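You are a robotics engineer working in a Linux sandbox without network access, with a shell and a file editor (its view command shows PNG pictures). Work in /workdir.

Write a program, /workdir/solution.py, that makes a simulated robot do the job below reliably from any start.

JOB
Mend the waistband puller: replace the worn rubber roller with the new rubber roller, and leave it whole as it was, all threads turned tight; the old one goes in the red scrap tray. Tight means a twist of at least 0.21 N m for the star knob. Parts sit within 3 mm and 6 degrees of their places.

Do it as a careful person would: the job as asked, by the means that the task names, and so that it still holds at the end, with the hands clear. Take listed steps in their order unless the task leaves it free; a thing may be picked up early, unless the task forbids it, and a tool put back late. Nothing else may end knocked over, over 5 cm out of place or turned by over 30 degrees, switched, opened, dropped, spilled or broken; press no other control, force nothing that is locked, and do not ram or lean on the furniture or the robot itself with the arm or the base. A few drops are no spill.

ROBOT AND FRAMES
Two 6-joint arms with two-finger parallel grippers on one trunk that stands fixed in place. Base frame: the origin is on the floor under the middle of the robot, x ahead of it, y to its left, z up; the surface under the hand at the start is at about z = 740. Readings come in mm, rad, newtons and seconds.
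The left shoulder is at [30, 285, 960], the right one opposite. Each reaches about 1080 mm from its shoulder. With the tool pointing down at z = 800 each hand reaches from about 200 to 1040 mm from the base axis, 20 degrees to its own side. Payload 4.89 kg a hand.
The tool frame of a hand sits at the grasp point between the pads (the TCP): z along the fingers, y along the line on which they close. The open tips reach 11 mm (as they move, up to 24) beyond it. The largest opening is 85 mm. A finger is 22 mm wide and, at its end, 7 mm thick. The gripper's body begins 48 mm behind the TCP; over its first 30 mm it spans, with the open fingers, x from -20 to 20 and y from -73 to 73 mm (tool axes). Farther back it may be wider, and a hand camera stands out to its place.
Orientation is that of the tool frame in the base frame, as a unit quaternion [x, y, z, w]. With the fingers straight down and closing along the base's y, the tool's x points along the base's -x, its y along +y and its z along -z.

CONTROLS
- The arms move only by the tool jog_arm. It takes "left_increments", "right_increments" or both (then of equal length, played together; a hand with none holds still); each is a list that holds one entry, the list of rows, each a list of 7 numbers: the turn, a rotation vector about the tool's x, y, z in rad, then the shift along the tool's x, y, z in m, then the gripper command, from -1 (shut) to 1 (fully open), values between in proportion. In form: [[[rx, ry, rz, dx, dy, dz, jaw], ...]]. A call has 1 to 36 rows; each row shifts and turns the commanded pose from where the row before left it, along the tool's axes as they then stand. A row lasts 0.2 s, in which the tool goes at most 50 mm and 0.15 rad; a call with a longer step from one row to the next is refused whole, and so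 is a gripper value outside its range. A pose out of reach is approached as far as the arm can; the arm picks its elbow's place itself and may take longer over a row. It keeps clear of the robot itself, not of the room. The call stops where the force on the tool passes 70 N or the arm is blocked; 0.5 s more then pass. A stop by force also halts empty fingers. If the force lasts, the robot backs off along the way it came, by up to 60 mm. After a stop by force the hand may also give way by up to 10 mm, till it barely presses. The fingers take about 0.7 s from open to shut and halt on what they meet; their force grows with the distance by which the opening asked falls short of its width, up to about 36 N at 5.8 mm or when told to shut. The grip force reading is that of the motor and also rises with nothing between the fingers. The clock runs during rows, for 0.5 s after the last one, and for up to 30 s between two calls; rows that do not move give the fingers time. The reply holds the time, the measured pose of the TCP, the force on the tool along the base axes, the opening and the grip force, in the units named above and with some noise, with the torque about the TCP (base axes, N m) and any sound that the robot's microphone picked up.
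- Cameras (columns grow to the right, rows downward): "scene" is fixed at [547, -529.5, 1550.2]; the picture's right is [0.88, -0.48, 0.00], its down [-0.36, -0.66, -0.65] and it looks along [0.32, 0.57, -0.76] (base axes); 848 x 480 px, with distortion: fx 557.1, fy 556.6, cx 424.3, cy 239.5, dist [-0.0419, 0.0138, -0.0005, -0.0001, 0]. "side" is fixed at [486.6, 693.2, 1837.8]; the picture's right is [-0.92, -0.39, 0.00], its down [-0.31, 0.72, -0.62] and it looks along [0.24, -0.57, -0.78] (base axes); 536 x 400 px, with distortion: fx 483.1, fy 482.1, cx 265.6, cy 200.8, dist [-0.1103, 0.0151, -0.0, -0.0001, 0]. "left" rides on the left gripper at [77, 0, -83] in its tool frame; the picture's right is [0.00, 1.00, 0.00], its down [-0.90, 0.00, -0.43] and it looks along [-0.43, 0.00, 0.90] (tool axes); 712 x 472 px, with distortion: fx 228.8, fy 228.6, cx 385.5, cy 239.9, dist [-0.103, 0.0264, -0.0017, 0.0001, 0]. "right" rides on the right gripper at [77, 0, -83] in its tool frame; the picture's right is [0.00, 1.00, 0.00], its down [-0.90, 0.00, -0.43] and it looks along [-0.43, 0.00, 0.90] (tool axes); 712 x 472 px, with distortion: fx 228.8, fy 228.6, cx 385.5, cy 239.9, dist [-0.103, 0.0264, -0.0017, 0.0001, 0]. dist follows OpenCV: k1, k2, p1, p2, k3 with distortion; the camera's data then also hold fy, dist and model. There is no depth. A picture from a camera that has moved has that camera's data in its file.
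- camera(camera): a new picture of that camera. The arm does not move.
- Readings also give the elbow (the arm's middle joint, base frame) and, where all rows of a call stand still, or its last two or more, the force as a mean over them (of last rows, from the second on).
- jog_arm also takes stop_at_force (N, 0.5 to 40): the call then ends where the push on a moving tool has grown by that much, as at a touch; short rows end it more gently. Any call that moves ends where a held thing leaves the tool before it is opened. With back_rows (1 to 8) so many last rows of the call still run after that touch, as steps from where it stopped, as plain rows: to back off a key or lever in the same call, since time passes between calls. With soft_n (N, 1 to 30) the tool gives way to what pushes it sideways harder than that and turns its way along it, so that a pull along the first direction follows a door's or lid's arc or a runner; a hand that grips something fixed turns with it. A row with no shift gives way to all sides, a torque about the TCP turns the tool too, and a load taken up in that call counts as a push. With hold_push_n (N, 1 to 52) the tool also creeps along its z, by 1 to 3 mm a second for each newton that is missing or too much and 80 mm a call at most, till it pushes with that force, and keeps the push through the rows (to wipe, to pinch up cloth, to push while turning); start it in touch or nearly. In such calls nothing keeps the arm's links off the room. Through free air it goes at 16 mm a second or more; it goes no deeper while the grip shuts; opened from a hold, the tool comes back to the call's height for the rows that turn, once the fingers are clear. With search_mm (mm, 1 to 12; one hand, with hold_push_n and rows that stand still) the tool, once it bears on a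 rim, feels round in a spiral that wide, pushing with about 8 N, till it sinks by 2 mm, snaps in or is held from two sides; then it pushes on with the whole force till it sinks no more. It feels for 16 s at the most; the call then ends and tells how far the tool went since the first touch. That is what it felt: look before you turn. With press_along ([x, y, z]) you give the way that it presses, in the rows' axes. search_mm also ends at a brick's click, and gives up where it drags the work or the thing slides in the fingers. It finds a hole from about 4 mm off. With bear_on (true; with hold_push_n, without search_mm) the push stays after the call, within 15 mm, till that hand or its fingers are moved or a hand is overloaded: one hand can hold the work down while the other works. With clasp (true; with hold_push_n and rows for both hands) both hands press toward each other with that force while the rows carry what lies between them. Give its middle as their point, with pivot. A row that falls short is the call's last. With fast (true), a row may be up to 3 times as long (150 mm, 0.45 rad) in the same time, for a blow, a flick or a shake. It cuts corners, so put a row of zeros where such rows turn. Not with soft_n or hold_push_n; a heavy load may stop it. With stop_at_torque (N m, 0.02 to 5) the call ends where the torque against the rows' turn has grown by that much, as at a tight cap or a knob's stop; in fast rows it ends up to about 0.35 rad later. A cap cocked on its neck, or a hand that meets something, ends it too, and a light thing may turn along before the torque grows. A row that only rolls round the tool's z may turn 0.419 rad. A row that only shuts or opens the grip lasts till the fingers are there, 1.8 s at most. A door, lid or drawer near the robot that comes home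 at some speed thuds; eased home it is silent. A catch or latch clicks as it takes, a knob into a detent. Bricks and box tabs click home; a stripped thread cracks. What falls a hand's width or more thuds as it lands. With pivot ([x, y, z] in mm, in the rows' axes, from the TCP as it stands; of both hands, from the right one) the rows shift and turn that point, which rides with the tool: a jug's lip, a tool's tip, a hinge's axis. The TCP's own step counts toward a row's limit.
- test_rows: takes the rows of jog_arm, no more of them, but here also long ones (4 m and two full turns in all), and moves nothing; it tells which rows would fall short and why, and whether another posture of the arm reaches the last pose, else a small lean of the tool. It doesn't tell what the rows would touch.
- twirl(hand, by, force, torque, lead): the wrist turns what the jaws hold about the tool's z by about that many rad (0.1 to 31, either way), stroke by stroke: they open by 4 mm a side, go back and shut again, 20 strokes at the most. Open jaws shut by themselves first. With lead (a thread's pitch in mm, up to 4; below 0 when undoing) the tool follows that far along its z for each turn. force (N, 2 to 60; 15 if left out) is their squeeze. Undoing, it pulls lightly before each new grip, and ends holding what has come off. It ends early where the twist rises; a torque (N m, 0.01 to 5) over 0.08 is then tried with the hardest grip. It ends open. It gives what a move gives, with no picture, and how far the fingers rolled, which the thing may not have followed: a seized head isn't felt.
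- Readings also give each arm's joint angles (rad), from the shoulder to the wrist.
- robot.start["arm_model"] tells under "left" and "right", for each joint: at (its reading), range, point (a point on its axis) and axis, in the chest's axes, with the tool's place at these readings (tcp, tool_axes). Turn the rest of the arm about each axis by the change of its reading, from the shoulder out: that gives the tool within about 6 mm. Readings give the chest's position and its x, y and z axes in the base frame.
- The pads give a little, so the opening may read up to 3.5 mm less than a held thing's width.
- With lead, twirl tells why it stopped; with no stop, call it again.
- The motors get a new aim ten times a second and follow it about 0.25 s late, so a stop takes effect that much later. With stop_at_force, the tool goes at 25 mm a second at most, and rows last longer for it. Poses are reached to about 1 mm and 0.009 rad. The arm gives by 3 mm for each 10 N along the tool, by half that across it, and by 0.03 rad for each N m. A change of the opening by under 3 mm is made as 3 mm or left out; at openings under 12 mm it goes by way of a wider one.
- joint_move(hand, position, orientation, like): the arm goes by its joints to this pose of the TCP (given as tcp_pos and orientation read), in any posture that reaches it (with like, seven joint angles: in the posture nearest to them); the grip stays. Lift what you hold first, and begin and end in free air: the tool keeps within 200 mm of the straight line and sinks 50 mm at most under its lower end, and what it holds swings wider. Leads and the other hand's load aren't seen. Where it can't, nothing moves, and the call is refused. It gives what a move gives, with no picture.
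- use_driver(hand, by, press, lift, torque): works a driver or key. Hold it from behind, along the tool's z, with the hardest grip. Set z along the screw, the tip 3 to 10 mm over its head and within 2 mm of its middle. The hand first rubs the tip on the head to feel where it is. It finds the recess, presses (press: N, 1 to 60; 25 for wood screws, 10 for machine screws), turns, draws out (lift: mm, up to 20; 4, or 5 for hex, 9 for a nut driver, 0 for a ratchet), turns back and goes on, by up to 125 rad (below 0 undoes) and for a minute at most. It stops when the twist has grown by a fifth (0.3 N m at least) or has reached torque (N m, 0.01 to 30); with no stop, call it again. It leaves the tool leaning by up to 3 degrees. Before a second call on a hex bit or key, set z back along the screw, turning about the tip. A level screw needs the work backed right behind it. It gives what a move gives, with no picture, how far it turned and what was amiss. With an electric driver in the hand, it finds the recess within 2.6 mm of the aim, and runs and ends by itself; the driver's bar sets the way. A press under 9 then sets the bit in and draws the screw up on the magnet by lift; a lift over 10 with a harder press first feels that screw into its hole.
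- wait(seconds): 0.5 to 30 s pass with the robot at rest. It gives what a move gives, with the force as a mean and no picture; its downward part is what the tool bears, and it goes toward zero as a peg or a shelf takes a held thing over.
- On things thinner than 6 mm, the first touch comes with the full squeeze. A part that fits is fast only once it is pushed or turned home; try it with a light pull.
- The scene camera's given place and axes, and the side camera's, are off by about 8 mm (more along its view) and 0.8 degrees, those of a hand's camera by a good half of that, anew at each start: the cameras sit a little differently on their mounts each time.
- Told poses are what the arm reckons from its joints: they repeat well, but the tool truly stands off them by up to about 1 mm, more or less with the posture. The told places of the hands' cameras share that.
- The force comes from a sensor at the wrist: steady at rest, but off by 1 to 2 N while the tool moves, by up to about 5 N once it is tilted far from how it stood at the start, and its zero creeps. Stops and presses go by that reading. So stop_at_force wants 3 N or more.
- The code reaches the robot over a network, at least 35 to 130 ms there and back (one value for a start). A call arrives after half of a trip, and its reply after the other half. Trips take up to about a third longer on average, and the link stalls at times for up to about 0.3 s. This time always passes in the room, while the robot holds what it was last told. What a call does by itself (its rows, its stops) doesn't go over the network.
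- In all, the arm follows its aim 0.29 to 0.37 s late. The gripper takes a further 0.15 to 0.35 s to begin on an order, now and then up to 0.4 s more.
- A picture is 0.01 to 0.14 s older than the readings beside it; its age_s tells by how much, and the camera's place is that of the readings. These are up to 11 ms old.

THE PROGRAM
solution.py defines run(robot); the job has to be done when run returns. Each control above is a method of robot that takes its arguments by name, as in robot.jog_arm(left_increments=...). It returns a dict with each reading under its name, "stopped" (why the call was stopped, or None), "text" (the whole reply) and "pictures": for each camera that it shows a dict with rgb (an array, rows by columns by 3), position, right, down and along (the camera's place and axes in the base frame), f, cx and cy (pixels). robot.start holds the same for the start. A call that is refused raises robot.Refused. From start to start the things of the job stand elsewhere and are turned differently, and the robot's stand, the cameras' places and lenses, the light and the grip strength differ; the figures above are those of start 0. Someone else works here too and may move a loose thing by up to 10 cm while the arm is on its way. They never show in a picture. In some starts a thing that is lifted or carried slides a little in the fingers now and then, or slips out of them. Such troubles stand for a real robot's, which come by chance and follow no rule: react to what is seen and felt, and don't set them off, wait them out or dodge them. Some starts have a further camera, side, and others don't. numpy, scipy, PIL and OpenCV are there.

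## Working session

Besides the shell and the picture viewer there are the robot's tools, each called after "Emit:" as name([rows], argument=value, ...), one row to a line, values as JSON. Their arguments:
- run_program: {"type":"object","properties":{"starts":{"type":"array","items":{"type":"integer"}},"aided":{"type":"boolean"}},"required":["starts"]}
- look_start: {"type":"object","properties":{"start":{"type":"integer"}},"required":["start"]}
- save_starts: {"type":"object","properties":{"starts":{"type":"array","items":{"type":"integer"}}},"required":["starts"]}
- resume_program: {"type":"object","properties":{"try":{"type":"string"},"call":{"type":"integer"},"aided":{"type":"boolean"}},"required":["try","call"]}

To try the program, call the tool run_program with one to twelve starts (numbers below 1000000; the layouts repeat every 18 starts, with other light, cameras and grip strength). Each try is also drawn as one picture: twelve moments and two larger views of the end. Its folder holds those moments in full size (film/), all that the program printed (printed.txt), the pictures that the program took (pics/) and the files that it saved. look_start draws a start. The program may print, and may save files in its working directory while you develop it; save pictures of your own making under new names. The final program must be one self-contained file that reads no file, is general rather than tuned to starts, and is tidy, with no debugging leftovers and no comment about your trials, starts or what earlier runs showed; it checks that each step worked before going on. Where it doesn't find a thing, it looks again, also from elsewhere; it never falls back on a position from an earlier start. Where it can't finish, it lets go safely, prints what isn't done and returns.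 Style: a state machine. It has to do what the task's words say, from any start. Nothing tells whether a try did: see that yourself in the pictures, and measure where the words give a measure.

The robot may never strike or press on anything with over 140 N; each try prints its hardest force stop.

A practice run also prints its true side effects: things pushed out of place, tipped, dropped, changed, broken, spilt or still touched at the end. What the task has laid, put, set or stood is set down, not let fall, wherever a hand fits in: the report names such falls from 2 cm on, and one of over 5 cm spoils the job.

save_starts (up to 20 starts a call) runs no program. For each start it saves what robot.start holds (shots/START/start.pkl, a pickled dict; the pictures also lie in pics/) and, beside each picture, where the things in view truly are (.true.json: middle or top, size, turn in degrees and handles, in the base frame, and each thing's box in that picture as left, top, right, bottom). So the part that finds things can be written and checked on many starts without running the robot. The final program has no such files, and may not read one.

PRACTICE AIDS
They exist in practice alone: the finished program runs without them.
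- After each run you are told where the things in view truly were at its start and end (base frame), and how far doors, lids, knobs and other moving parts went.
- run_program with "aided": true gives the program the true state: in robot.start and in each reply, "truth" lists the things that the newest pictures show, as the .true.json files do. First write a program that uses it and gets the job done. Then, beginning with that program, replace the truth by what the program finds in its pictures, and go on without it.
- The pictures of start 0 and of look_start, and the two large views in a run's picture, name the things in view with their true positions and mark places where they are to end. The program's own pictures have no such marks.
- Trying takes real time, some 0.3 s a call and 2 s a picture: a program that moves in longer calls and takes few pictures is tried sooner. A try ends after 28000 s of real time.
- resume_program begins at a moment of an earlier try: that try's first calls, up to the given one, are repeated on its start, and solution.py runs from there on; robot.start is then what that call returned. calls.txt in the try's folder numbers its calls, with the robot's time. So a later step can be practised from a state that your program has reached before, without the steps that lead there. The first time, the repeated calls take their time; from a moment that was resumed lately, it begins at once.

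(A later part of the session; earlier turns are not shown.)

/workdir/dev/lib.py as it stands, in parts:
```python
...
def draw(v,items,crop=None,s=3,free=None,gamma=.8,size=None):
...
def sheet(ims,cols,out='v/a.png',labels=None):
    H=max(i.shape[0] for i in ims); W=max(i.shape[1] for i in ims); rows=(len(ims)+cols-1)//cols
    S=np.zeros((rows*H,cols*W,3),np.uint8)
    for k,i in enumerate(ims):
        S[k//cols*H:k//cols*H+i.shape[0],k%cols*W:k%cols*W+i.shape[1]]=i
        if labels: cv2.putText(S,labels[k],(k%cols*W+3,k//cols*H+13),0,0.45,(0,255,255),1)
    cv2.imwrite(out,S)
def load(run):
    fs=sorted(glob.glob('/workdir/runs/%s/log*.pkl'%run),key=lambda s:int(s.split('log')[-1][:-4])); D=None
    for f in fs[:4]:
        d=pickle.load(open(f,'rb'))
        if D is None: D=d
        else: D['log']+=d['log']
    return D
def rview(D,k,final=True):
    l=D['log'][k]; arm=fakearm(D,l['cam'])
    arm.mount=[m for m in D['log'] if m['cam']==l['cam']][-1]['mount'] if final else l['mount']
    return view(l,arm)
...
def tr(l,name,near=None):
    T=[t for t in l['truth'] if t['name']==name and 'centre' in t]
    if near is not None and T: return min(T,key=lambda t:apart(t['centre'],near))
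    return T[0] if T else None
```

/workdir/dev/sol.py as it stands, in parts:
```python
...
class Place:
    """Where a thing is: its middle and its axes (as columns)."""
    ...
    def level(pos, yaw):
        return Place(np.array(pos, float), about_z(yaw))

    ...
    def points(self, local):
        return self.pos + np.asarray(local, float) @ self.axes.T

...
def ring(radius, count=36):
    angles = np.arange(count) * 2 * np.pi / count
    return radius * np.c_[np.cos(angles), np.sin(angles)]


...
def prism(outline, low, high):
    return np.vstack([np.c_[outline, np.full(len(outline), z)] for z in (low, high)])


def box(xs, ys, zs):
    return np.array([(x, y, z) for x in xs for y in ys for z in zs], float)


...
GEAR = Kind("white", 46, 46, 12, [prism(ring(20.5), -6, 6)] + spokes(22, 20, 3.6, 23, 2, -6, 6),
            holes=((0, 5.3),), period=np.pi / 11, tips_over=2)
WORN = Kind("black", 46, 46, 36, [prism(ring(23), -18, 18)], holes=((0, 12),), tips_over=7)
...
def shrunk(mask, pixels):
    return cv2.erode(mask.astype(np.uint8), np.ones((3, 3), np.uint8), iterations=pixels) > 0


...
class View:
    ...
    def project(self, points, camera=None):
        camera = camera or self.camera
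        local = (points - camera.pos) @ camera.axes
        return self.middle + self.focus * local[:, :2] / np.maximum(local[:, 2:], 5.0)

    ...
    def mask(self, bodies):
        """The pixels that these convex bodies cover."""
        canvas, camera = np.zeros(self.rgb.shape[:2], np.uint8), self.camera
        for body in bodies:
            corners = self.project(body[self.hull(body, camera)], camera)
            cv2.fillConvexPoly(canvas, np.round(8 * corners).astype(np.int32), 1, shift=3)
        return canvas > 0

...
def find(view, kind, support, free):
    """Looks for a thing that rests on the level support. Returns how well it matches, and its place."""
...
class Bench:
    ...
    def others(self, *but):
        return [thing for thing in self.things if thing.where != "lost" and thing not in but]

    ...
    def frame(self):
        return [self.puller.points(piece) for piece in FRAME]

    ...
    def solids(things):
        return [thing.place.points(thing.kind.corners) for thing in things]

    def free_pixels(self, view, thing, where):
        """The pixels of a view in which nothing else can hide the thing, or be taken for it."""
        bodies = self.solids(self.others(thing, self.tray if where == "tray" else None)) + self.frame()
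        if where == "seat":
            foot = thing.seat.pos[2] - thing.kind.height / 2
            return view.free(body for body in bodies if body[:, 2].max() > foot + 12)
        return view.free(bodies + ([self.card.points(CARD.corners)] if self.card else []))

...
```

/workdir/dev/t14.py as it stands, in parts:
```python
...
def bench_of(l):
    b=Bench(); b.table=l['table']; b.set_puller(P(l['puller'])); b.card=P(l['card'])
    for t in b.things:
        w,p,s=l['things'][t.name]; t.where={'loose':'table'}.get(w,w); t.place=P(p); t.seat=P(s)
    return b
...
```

View /workdir/runs/016_start17/film.png

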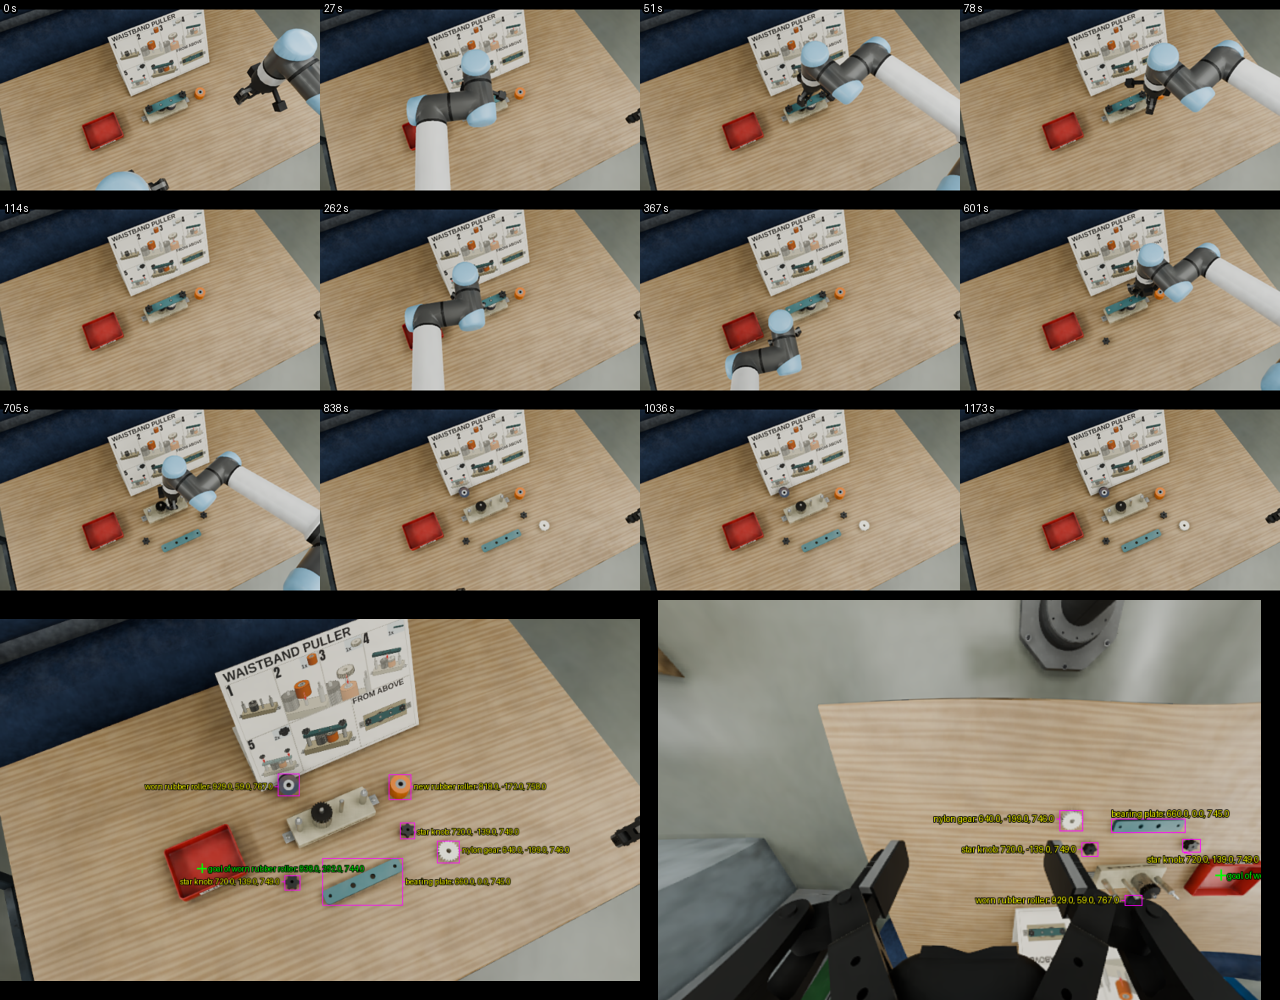

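```bash
cd /workdir && cat dev/lib.py dev/t11.py dev/t14.py dev/t8.py dev/x_torque.py; cat runs/016_start17/calls.txt | sed -n 128,140p | cut -c1-200
```

```text
import pickle,glob,cv2,numpy as np,sys,types,time
np.set_printoptions(precision=2, suppress=True, linewidth=200)
src=''.join(open(f).read() for f in sorted(glob.glob('/workdir/src/*.py')))
open('/workdir/dev/sol.py','w').write(src)
sys.path.insert(0,'/workdir/dev')
import sol
from sol import *
def files(p='data/01[12]*.pkl'): return sorted(glob.glob(p),key=lambda s:int(s.split('start')[1][:-4]))
def pic(l): return dict(l['pic'],rgb=np.ascontiguousarray(cv2.imdecode(l['png'],1)[...,::-1]))
def fakearm(D,side):
    st=D['start']; tool=Place(np.array(st[side+'_tcp_pos']),Rotation.from_quat(st[side+'_orientation']).as_matrix())
    lo=[l for l in D['log'] if l['cam']==side][0]
    return types.SimpleNamespace(side=side,tool_from_camera=camera_of(st['pictures'][side]).local(tool),white=white_point(pic(lo)['rgb']),mount=np.zeros(6),opening=85.)
def view(l,arm):
    arm.opening=l['opening']; return View(pic(l),arm)
def truths(D):
    T={}
    for l in D['log']:
        for t in l['truth']: T.setdefault(t['name'],t)
    return T
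def draw(v,items,crop=None,s=3,free=None,gamma=.8,size=None):
    im=(np.clip(v.rgb,0,1.1)/1.1)**gamma*255; im=im[...,::-1].astype(np.uint8).copy()
    if free is not None: im[~free]=(im[~free]*.7+(60,0,60)).astype(np.uint8)
    im=cv2.resize(im,None,fx=s,fy=s,interpolation=cv2.INTER_CUBIC); P=[]
    for kind,place in items:
        p,n=v.outline(kind,place); u=v.project(place.points(p)); P.append(u)
        for a in u: cv2.circle(im,tuple(np.round((a+.5)*s-.5).astype(int).tolist()),0 if s<4 else 1,(0,255,0),-1)
    if crop=='auto':
        P=np.vstack(P); c=(P.min(0)+P.max(0))/2; h=max((P.max(0)-P.min(0)).max()/2+12,25)
        M=np.float32([[1,0,-(c[0]-h)*s],[0,1,-(c[1]-h)*s]]); im=cv2.warpAffine(im,M,(int(2*h*s),)*2)
        if size: im=cv2.resize(im,(size,size),interpolation=cv2.INTER_AREA)
    elif crop: im=im[crop[1]*s:crop[3]*s,crop[0]*s:crop[2]*s]
    return im
def sheet(ims,cols,out='v/a.png',labels=None):
    H=max(i.shape[0] for i in ims); W=max(i.shape[1] for i in ims); rows=(len(ims)+cols-1)//cols
    S=np.zeros((rows*H,cols*W,3),np.uint8)
    for k,i in enumerate(ims):
        S[k//cols*H:k//cols*H+i.shape[0],k%cols*W:k%cols*W+i.shape[1]]=i
        if labels: cv2.putText(S,labels[k],(k%cols*W+3,k//cols*H+13),0,0.45,(0,255,255),1)
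    cv2.imwrite(out,S)
def load(run):
    fs=sorted(glob.glob('/workdir/runs/%s/log*.pkl'%run),key=lambda s:int(s.split('log')[-1][:-4])); D=None
    for f in fs[:4]:
        d=pickle.load(open(f,'rb'))
        if D is None: D=d
        else: D['log']+=d['log']
    return D
def rview(D,k,final=True):
    l=D['log'][k]; arm=fakearm(D,l['cam'])
    arm.mount=[m for m in D['log'] if m['cam']==l['cam']][-1]['mount'] if final else l['mount']
    return view(l,arm)
def P(p): return None if p is None else Place(*p)
def tr(l,name,near=None):
    T=[t for t in l['truth'] if t['name']==name and 'centre' in t]
    if near is not None and T: return min(T,key=lambda t:apart(t['centre'],near))
    return T[0] if T else None
from lib import *
ims=[];lab=[]
for run,ks in (('014_start7',(28,29,31,32)),('014_start8',(28,29)),('014_start3',(33,34,35,37)),('014_start1',(12,13))):
    D=load(run)
    for k in ks:
        l=D['log'][k]; v=rview(D,k); kind={'worn roller':WORN,'new roller':NEW}.get(l['part'],KNOB)
        pl=v.tool.then(P(l['hold'])) if l['hold'] else P(l['things'][l['part']][2])
        ims.append(draw(v,[(kind,pl)],'auto',4,v.free(),size=380)); lab.append('%s %d %s'%(run[4:],k,l['tag']))
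sheet(ims,4,labels=lab)
# offline: confirm / hold tracking on logged pictures
from lib import *
TN={'first star knob':'star knob','second star knob':'star knob','worn roller':'worn rubber roller','new roller':'new rubber roller'}
def bench_of(l):
    b=Bench(); b.table=l['table']; b.set_puller(P(l['puller'])); b.card=P(l['card'])
    for t in b.things:
        w,p,s=l['things'][t.name]; t.where={'loose':'table'}.get(w,w); t.place=P(p); t.seat=P(s)
    return b
if __name__=='__main__':
  for run in sys.argv[1:]:
    D=load(run); out=[]; seen={}
    for k,l in enumerate(D['log'][:80]):
        if l['tag'] not in('approach','verify','carry','insert'): continue
        key=(l['tag'],l['part'],l['goal']); seen[key]=seen.get(key,0)+1
        if seen[key]>2: continue
        v=rview(D,k); b=bench_of(l); part=[t for t in b.things if t.name==l['part']][0]; t=tr(l,TN.get(part.name,part.name),part.place.pos)
        if l['tag'] in('approach','verify'):
            w=part.where if l['tag']=='approach' else l['goal']; pl=part.seat if w=='seat' else part.place
            free=b.free_pixels(v,part,w); m,p=best(refine(v,part.kind,s,free) for s in phases(part.kind,pl))
            out.append('%s%s:%d/%.1f'%(part.name[0],w[0].upper(),100*m,apart(p.pos,t['centre'])))
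        else:
            j=types.SimpleNamespace(part=part,hold=P(l['hold'])); old=j.hold; ok=Job.track_hold(j,v); e=part.place.pos-t['centre']
            if j.hold is not old or not ok or np.linalg.norm(e)>1.8: out.append('\n   %d %s %s %s err %s lean %.0f\n'%(k,part.name,ok,(j.hold.pos-old.pos).round(1),e.round(1),np.degrees(part.place.lean)))
    print(run,' '.join(out))
from lib import *
TN={'first star knob':'star knob','second star knob':'star knob','worn roller':'worn rubber roller','new roller':'new rubber roller'}
for run in sys.argv[1:]:
    fs=sorted(glob.glob('/workdir/runs/%s/log*.pkl'%run),key=lambda s:int(s.split('log')[-1][:-4])); k=-1; last={}; ref=None; n=0
    for f in fs:
        D=pickle.load(open(f,'rb')); st=D['start']
        for l in D['log']:
            k+=1; side=l['cam']; tool=Place(np.array(st[side+'_tcp_pos']),Rotation.from_quat(st[side+'_orientation']).as_matrix())
            tool=camera_of(l['pic']).then(camera_of(st['pictures'][side]).local(tool))
            held=None
            if l['hold'] is not None:
                t=held=tr(l,TN.get(l['part'],l['part']),tool.pos)
                if t:
                    h=tool.local(Place(np.array(t['centre']),np.eye(3))).pos
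                    if l['tag']=='take': ref=h
                    else:
                        n+=1
                        if np.linalg.norm(h-ref)>1.9 or t['tilt']>1: print(run,k,l['tag'],l['part'],'slid',(h-ref).round(1),'tilt',t['tilt'])
            for t in l['truth']:
                if 'centre' in t and t['name']!='star knob':
                    if t is not held and t['name'] in last and last[t['name']] is not None and apart(last[t['name']],t['centre'])>4: print(run,k,l['tag'],'moved',t['name'],last[t['name']],t['centre'])
                    last[t['name']]=None if t is held else t['centre']
    print(run,n,'carry pictures')

def _exp(self):
    arm = self.arm
    def yaw():
        arm.look(); T = min([t for t in _CTX["truth"] if t["name"] == "star knob"], key=lambda t: apart(t["centre"], arm.aim.pos)); return T["yaw"]
    def ramp_(step, n, top):
        out = []; y0 = arm.place.yaw
        for k in range(n):
            arm.play([arm.aim.then(Place(np.zeros(3), about_z(step)))], still=2)
            tz = arm.read("ft_torque")[2]; out.append("%.1f:%.2f" % (np.degrees(wrap(y0 - arm.place.yaw)), tz))
            if "sound" in arm.reply["text"] or "crack" in arm.reply["text"]: out.append(arm.reply["text"][-100:])
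            if abs(tz) > top: break
        return " ".join(out)
    def relax(): arm.set_opening(46); arm.take_aim(); z = arm.read("ft_torque")[2]; arm.set_opening(0); return z, arm.read("ft_torque")[2]
    print("start yaw", yaw(), arm.read("ft_torque")[2]); print(ramp_(0.004, 25, 0.3), yaw())
    arm.set_opening(46)
    print(arm.twirl(by=-3, force=30, lead=-1.0), yaw())
    print(arm.twirl(by=31, force=30, lead=1.0, torque=0.32), yaw())
    print(relax()); print(ramp_(0.004, 25, 0.3), yaw())
    print(relax()); print(ramp_(0.01, 25, 0.5), yaw())
    print(ramp_(0.02, 40, 2.5), yaw())
    arm.set_opening(46)
Job.unscrew = _exp
128 753.0 s jog_arm
129 754.4 s jog_arm
130 759.9 s jog_arm
131 761.6 s jog_arm
132 761.7 s camera
133 767.5 s jog_arm
134 770.0 s jog_arm
135 772.1 s jog_arm
136 775.4 s jog_arm
137 777.1 s jog_arm
138 777.2 s camera
139 782.2 s jog_arm
140 782.5 s camera
```

```bash
cd /workdir && cat > dev/t15.py <<'E'
from lib import *
from t14 import bench_of
D=load('016_start17'); ims=[];lab=[]
for k in (28,29,30,31,39,42):
    l=D['log'][k]; v=rview(D,k); b=bench_of(l)
    free=b.free_pixels(v,b.worn,'table')
    m,p=find(v,WORN,b.table,free)
    ims.append(draw(v,[(WORN,p)] if p else [],None,1,free)); lab.append('%d %s %.2f'%(k,l['cam'],m))
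sheet(ims,2,labels=lab)
E
python3 dev/t15.py
```

```text
(no output)
```

View /workdir/v/a.png

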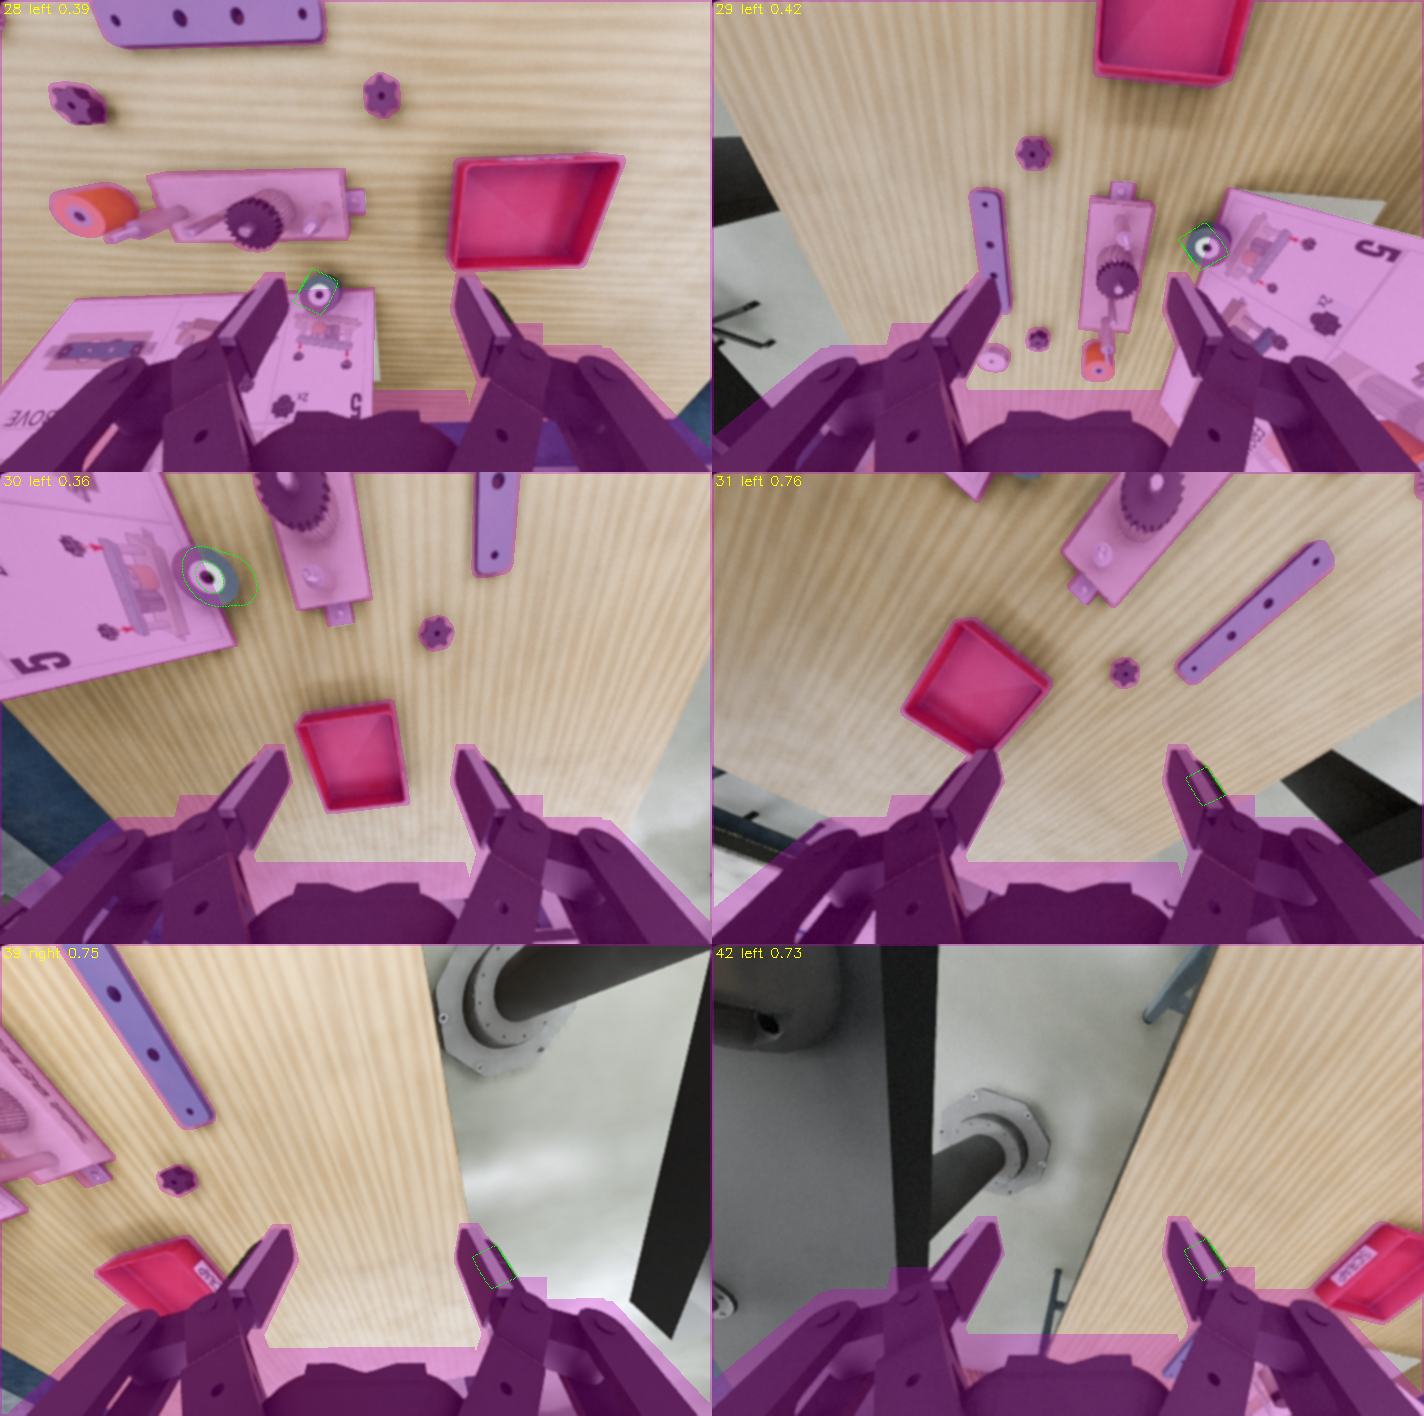

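```bash
cd /workdir && cp -r src dev/src_016 && cat > dev/t16.py <<'E'
from lib import *
from t14 import bench_of
ims=[];lab=[]
for run in ('016_start17','016_start1','016_start7','016_start8'):
    D=load(run)
    k=[k for k,l in enumerate(D['log']) if l['tag']=='approach' and l['part']=='nylon gear'][0]
    l=D['log'][k]; v=rview(D,k); b=bench_of(l)
    c=v.project(b.puller.points([(0,0,40)]))[0].astype(int); x0=np.clip(c[0]-160,0,712-320); y0=np.clip(c[1]-130,0,472-240)
    cr=lambda a:a[y0:y0+240,x0:x0+320]
    ims.append(cr(draw(v,[],None,1))); lab.append(run[4:])
    for col in ('white','black','wood'):
        ims.append(cr(np.dstack([(v.colours[col]*255).astype(np.uint8)]*3))); lab.append(col)
sheet(ims,4,labels=lab)
st=D['start']; m=st['arm_model']['left']
for k in m: print(k, np.array(m[k]).round(2).tolist())
import scipy; print(scipy.__version__)
E
python3 dev/t16.py; grep -h -A1 "^LIFT.*knob" runs/016_start*/trace.txt | grep -o "open [0-9.]*" | sort | uniq -c | tr '\n' ' '
```

```text
at [0.29, 0.32, 0.0, 1.49, 1.82, 1.57, 0.29]
range [[-2.97, 2.97], [-1.66, 1.95], [0.0, 0.0], [0.03, 2.86], [-1.15, 4.76], [-2.97, 2.97], [-3.05, 3.05]]
point [[60.0, 420.0, 0.0], [19.9, 287.9, 0.0], [19.9, 287.9, 0.0], [187.6, 374.0, 402.8], [551.5, 263.6, 307.8], [514.7, 142.1, 307.8], [610.4, 112.9, 207.9]]
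axis [[0.0, 0.0, -1.0], [0.29, 0.96, 0.0], [0.0, 0.0, 0.0], [0.29, 0.96, 0.0], [-0.29, -0.96, 0.0], [0.96, -0.29, 0.0], [-0.0, 0.0, 1.0]]
      1 open 30.0       2 open 30.1      16 open 30.4       3 open 31.1       3 open 31.2       5 open 31.4 Traceback (most recent call last):
  File "/workdir/dev/t16.py", line 15, in <module>
    for k in m: print(k, np.array(m[k]).round(2).tolist())
                         ~~~~~~~~~~~~~~~~~~~~^^^
numpy._core._exceptions._UFuncOutputCastingError: Cannot cast ufunc 'multiply' output from dtype('float64') to dtype('bool') with casting rule 'same_kind'
```

View /workdir/v/a.png

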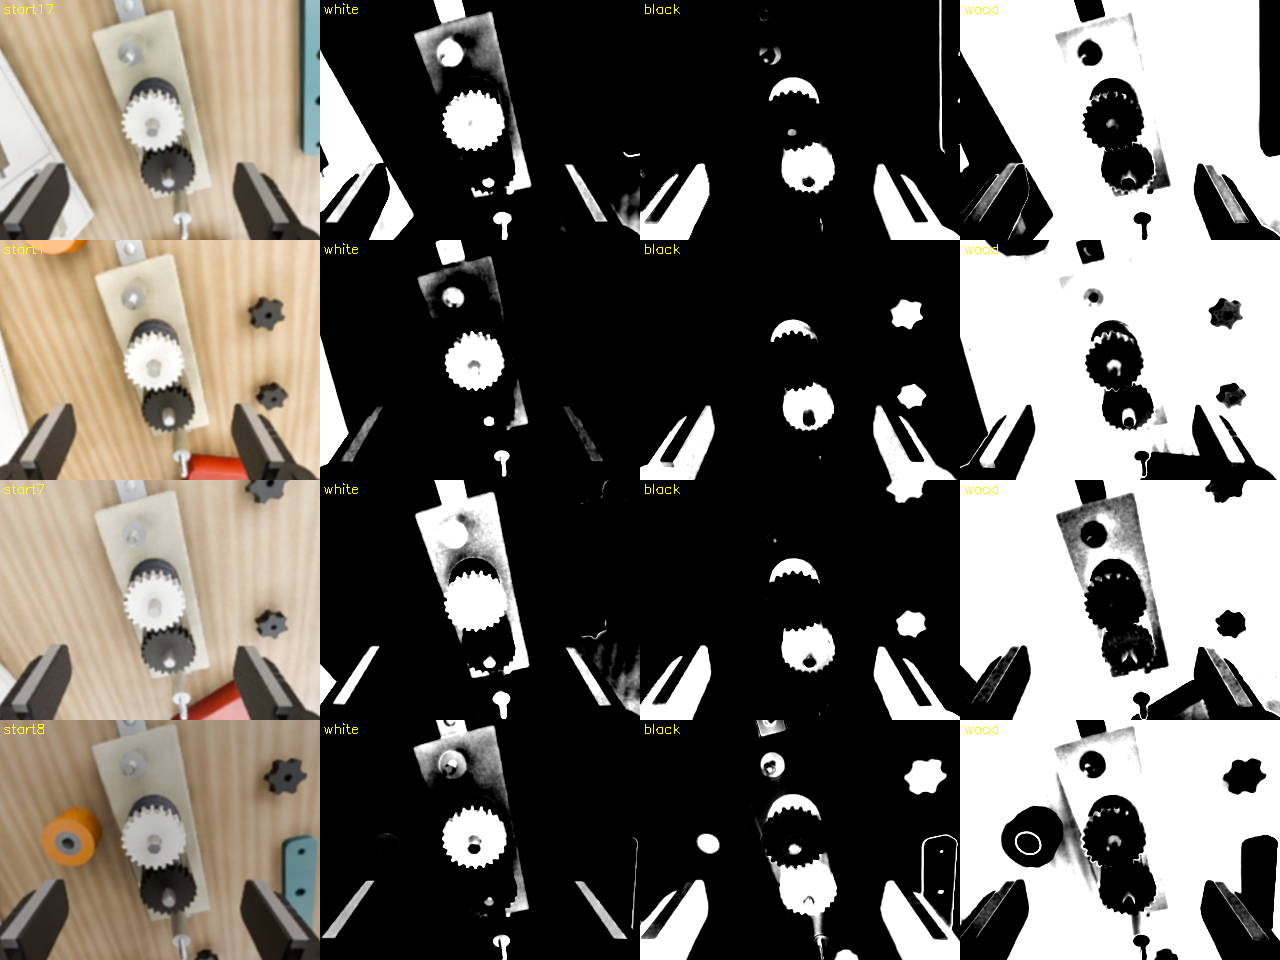

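```bash
cd /workdir && cat > dev/t17.py <<'E'
from lib import *
from t14 import bench_of
import os
for run in sorted(os.listdir('runs')):
    if not run.startswith(('016','014')): continue
    D=load(run)
    if not D: continue
    S={'gear':[], 'gearT':[], 'base':[], 'wood':[]}
    for k,l in enumerate(D['log'][:60]):
        if l['part']!='nylon gear' or l['tag'] not in('approach','verify'): continue
        v=rview(D,k); b=bench_of(l); t=tr(l,'nylon gear')
        if not t: continue
        pl=Place.level(t['centre'],0); r,g,bl=np.moveaxis(v.rgb,2,0)+.02; w=1-bl/r; br=v.rgb.max(2)
        m=shrunk(v.mask([pl.points(GEAR.pieces[0])]),2)&v.free()&~v.mask([pl.points(prism(ring(7),-6,20))])
        S['gear' if t['centre'][2]>780 else 'gearT'].append(np.c_[w[m],br[m]])
        m=shrunk(v.mask([b.puller.points(box((-95,95),(-35,35),(24,)))]),2)&v.free(b.frame()[2:]+b.solids(b.others()))
        S['base'].append(np.c_[w[m],br[m]])
    print(run[4:].ljust(8),' | '.join('%s w %s b %s'%(k,np.percentile(np.vstack(a)[:,0],(5,50,95)).round(2),np.percentile(np.vstack(a)[:,1],(5,50)).round(2)) for k,a in S.items() if a and len(np.vstack(a))))
st=D['start']; m=st['arm_model']['left']; pts=np.array(m['point'])
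print((m["tcp"] - pts[5]) @ m["tool_axes"][2])
import scipy; print(scipy.__version__)
E
python3 dev/t17.py
```

```text
start0   gear w [0.01 0.03 0.06] b [0.9  0.97] | gearT w [0.   0.01 0.02] b [1.02 1.05] | base w [0.14 0.19 0.29] b [0.63 0.83]
start1   
start10  gear w [-0.    0.01  0.02] b [0.81 0.85] | gearT w [-0.01 -0.01  0.02] b [0.94 0.99] | base w [0.13 0.18 0.27] b [0.56 0.71]
start3   gear w [0.01 0.02 0.08] b [0.75 0.98] | gearT w [-0.    0.    0.02] b [1.03 1.05] | base w [0.1  0.17 0.28] b [0.66 0.85]
start5   gear w [0.01 0.02 0.04] b [0.83 0.89] | gearT w [0.   0.01 0.03] b [0.83 0.85] | base w [0.1  0.14 0.22] b [0.62 0.76]
start7   gear w [-0.01  0.    0.01] b [0.98 1.02] | gearT w [-0.01 -0.    0.01] b [1.01 1.04] | base w [0.06 0.08 0.13] b [0.76 0.88]
start8   gear w [0.01 0.02 0.03] b [0.86 0.91] | gearT w [0.   0.01 0.01] b [0.89 0.89] | base w [0.1  0.13 0.22] b [0.61 0.76]
start9   gear w [0.02 0.03 0.05] b [0.81 0.88] | gearT w [0.01 0.02 0.03] b [0.85 0.88] | base w [0.12 0.17 0.27] b [0.55 0.75]
start1   gear w [0.01 0.02 0.05] b [0.93 1.  ] | gearT w [0.   0.01 0.03] b [0.94 0.96] | base w [0.12 0.17 0.28] b [0.69 0.86]
start12  gear w [0.01 0.01 0.05] b [0.86 0.95] | gearT w [-0.    0.    0.02] b [1.03 1.05] | base w [0.1  0.17 0.23] b [0.63 0.77]
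start13  gear w [0.02 0.03 0.05] b [0.81 0.87] | gearT w [0.01 0.02 0.03] b [0.86 0.88] | base w [0.13 0.19 0.29] b [0.58 0.72]
start14  gear w [-0.    0.01  0.03] b [0.84 0.99] | gearT w [-0.01 -0.01  0.  ] b [1.01 1.03] | base w [0.11 0.17 0.24] b [0.55 0.79]
start17  gear w [0.01 0.01 0.02] b [0.97 1.  ] | gearT w [-0.    0.    0.01] b [0.97 0.99] | base w [0.07 0.13 0.19] b [0.71 0.84]
start6   gear w [-0.    0.01  0.05] b [0.81 0.93] | gearT w [-0.    0.    0.01] b [0.92 0.95] | base w [0.12 0.19 0.28] b [0.56 0.75]
start7   gear w [-0.    0.    0.03] b [0.98 1.04] | gearT w [-0.01 -0.    0.01] b [0.97 1.  ] | base w [0.06 0.09 0.14] b [0.79 0.89]
start8   gear w [0.01 0.02 0.03] b [0.72 0.77] | gearT w [0.   0.   0.01] b [0.9  0.93] | base w [0.1  0.14 0.22] b [0.55 0.69]
242.09636
1.16.1
```

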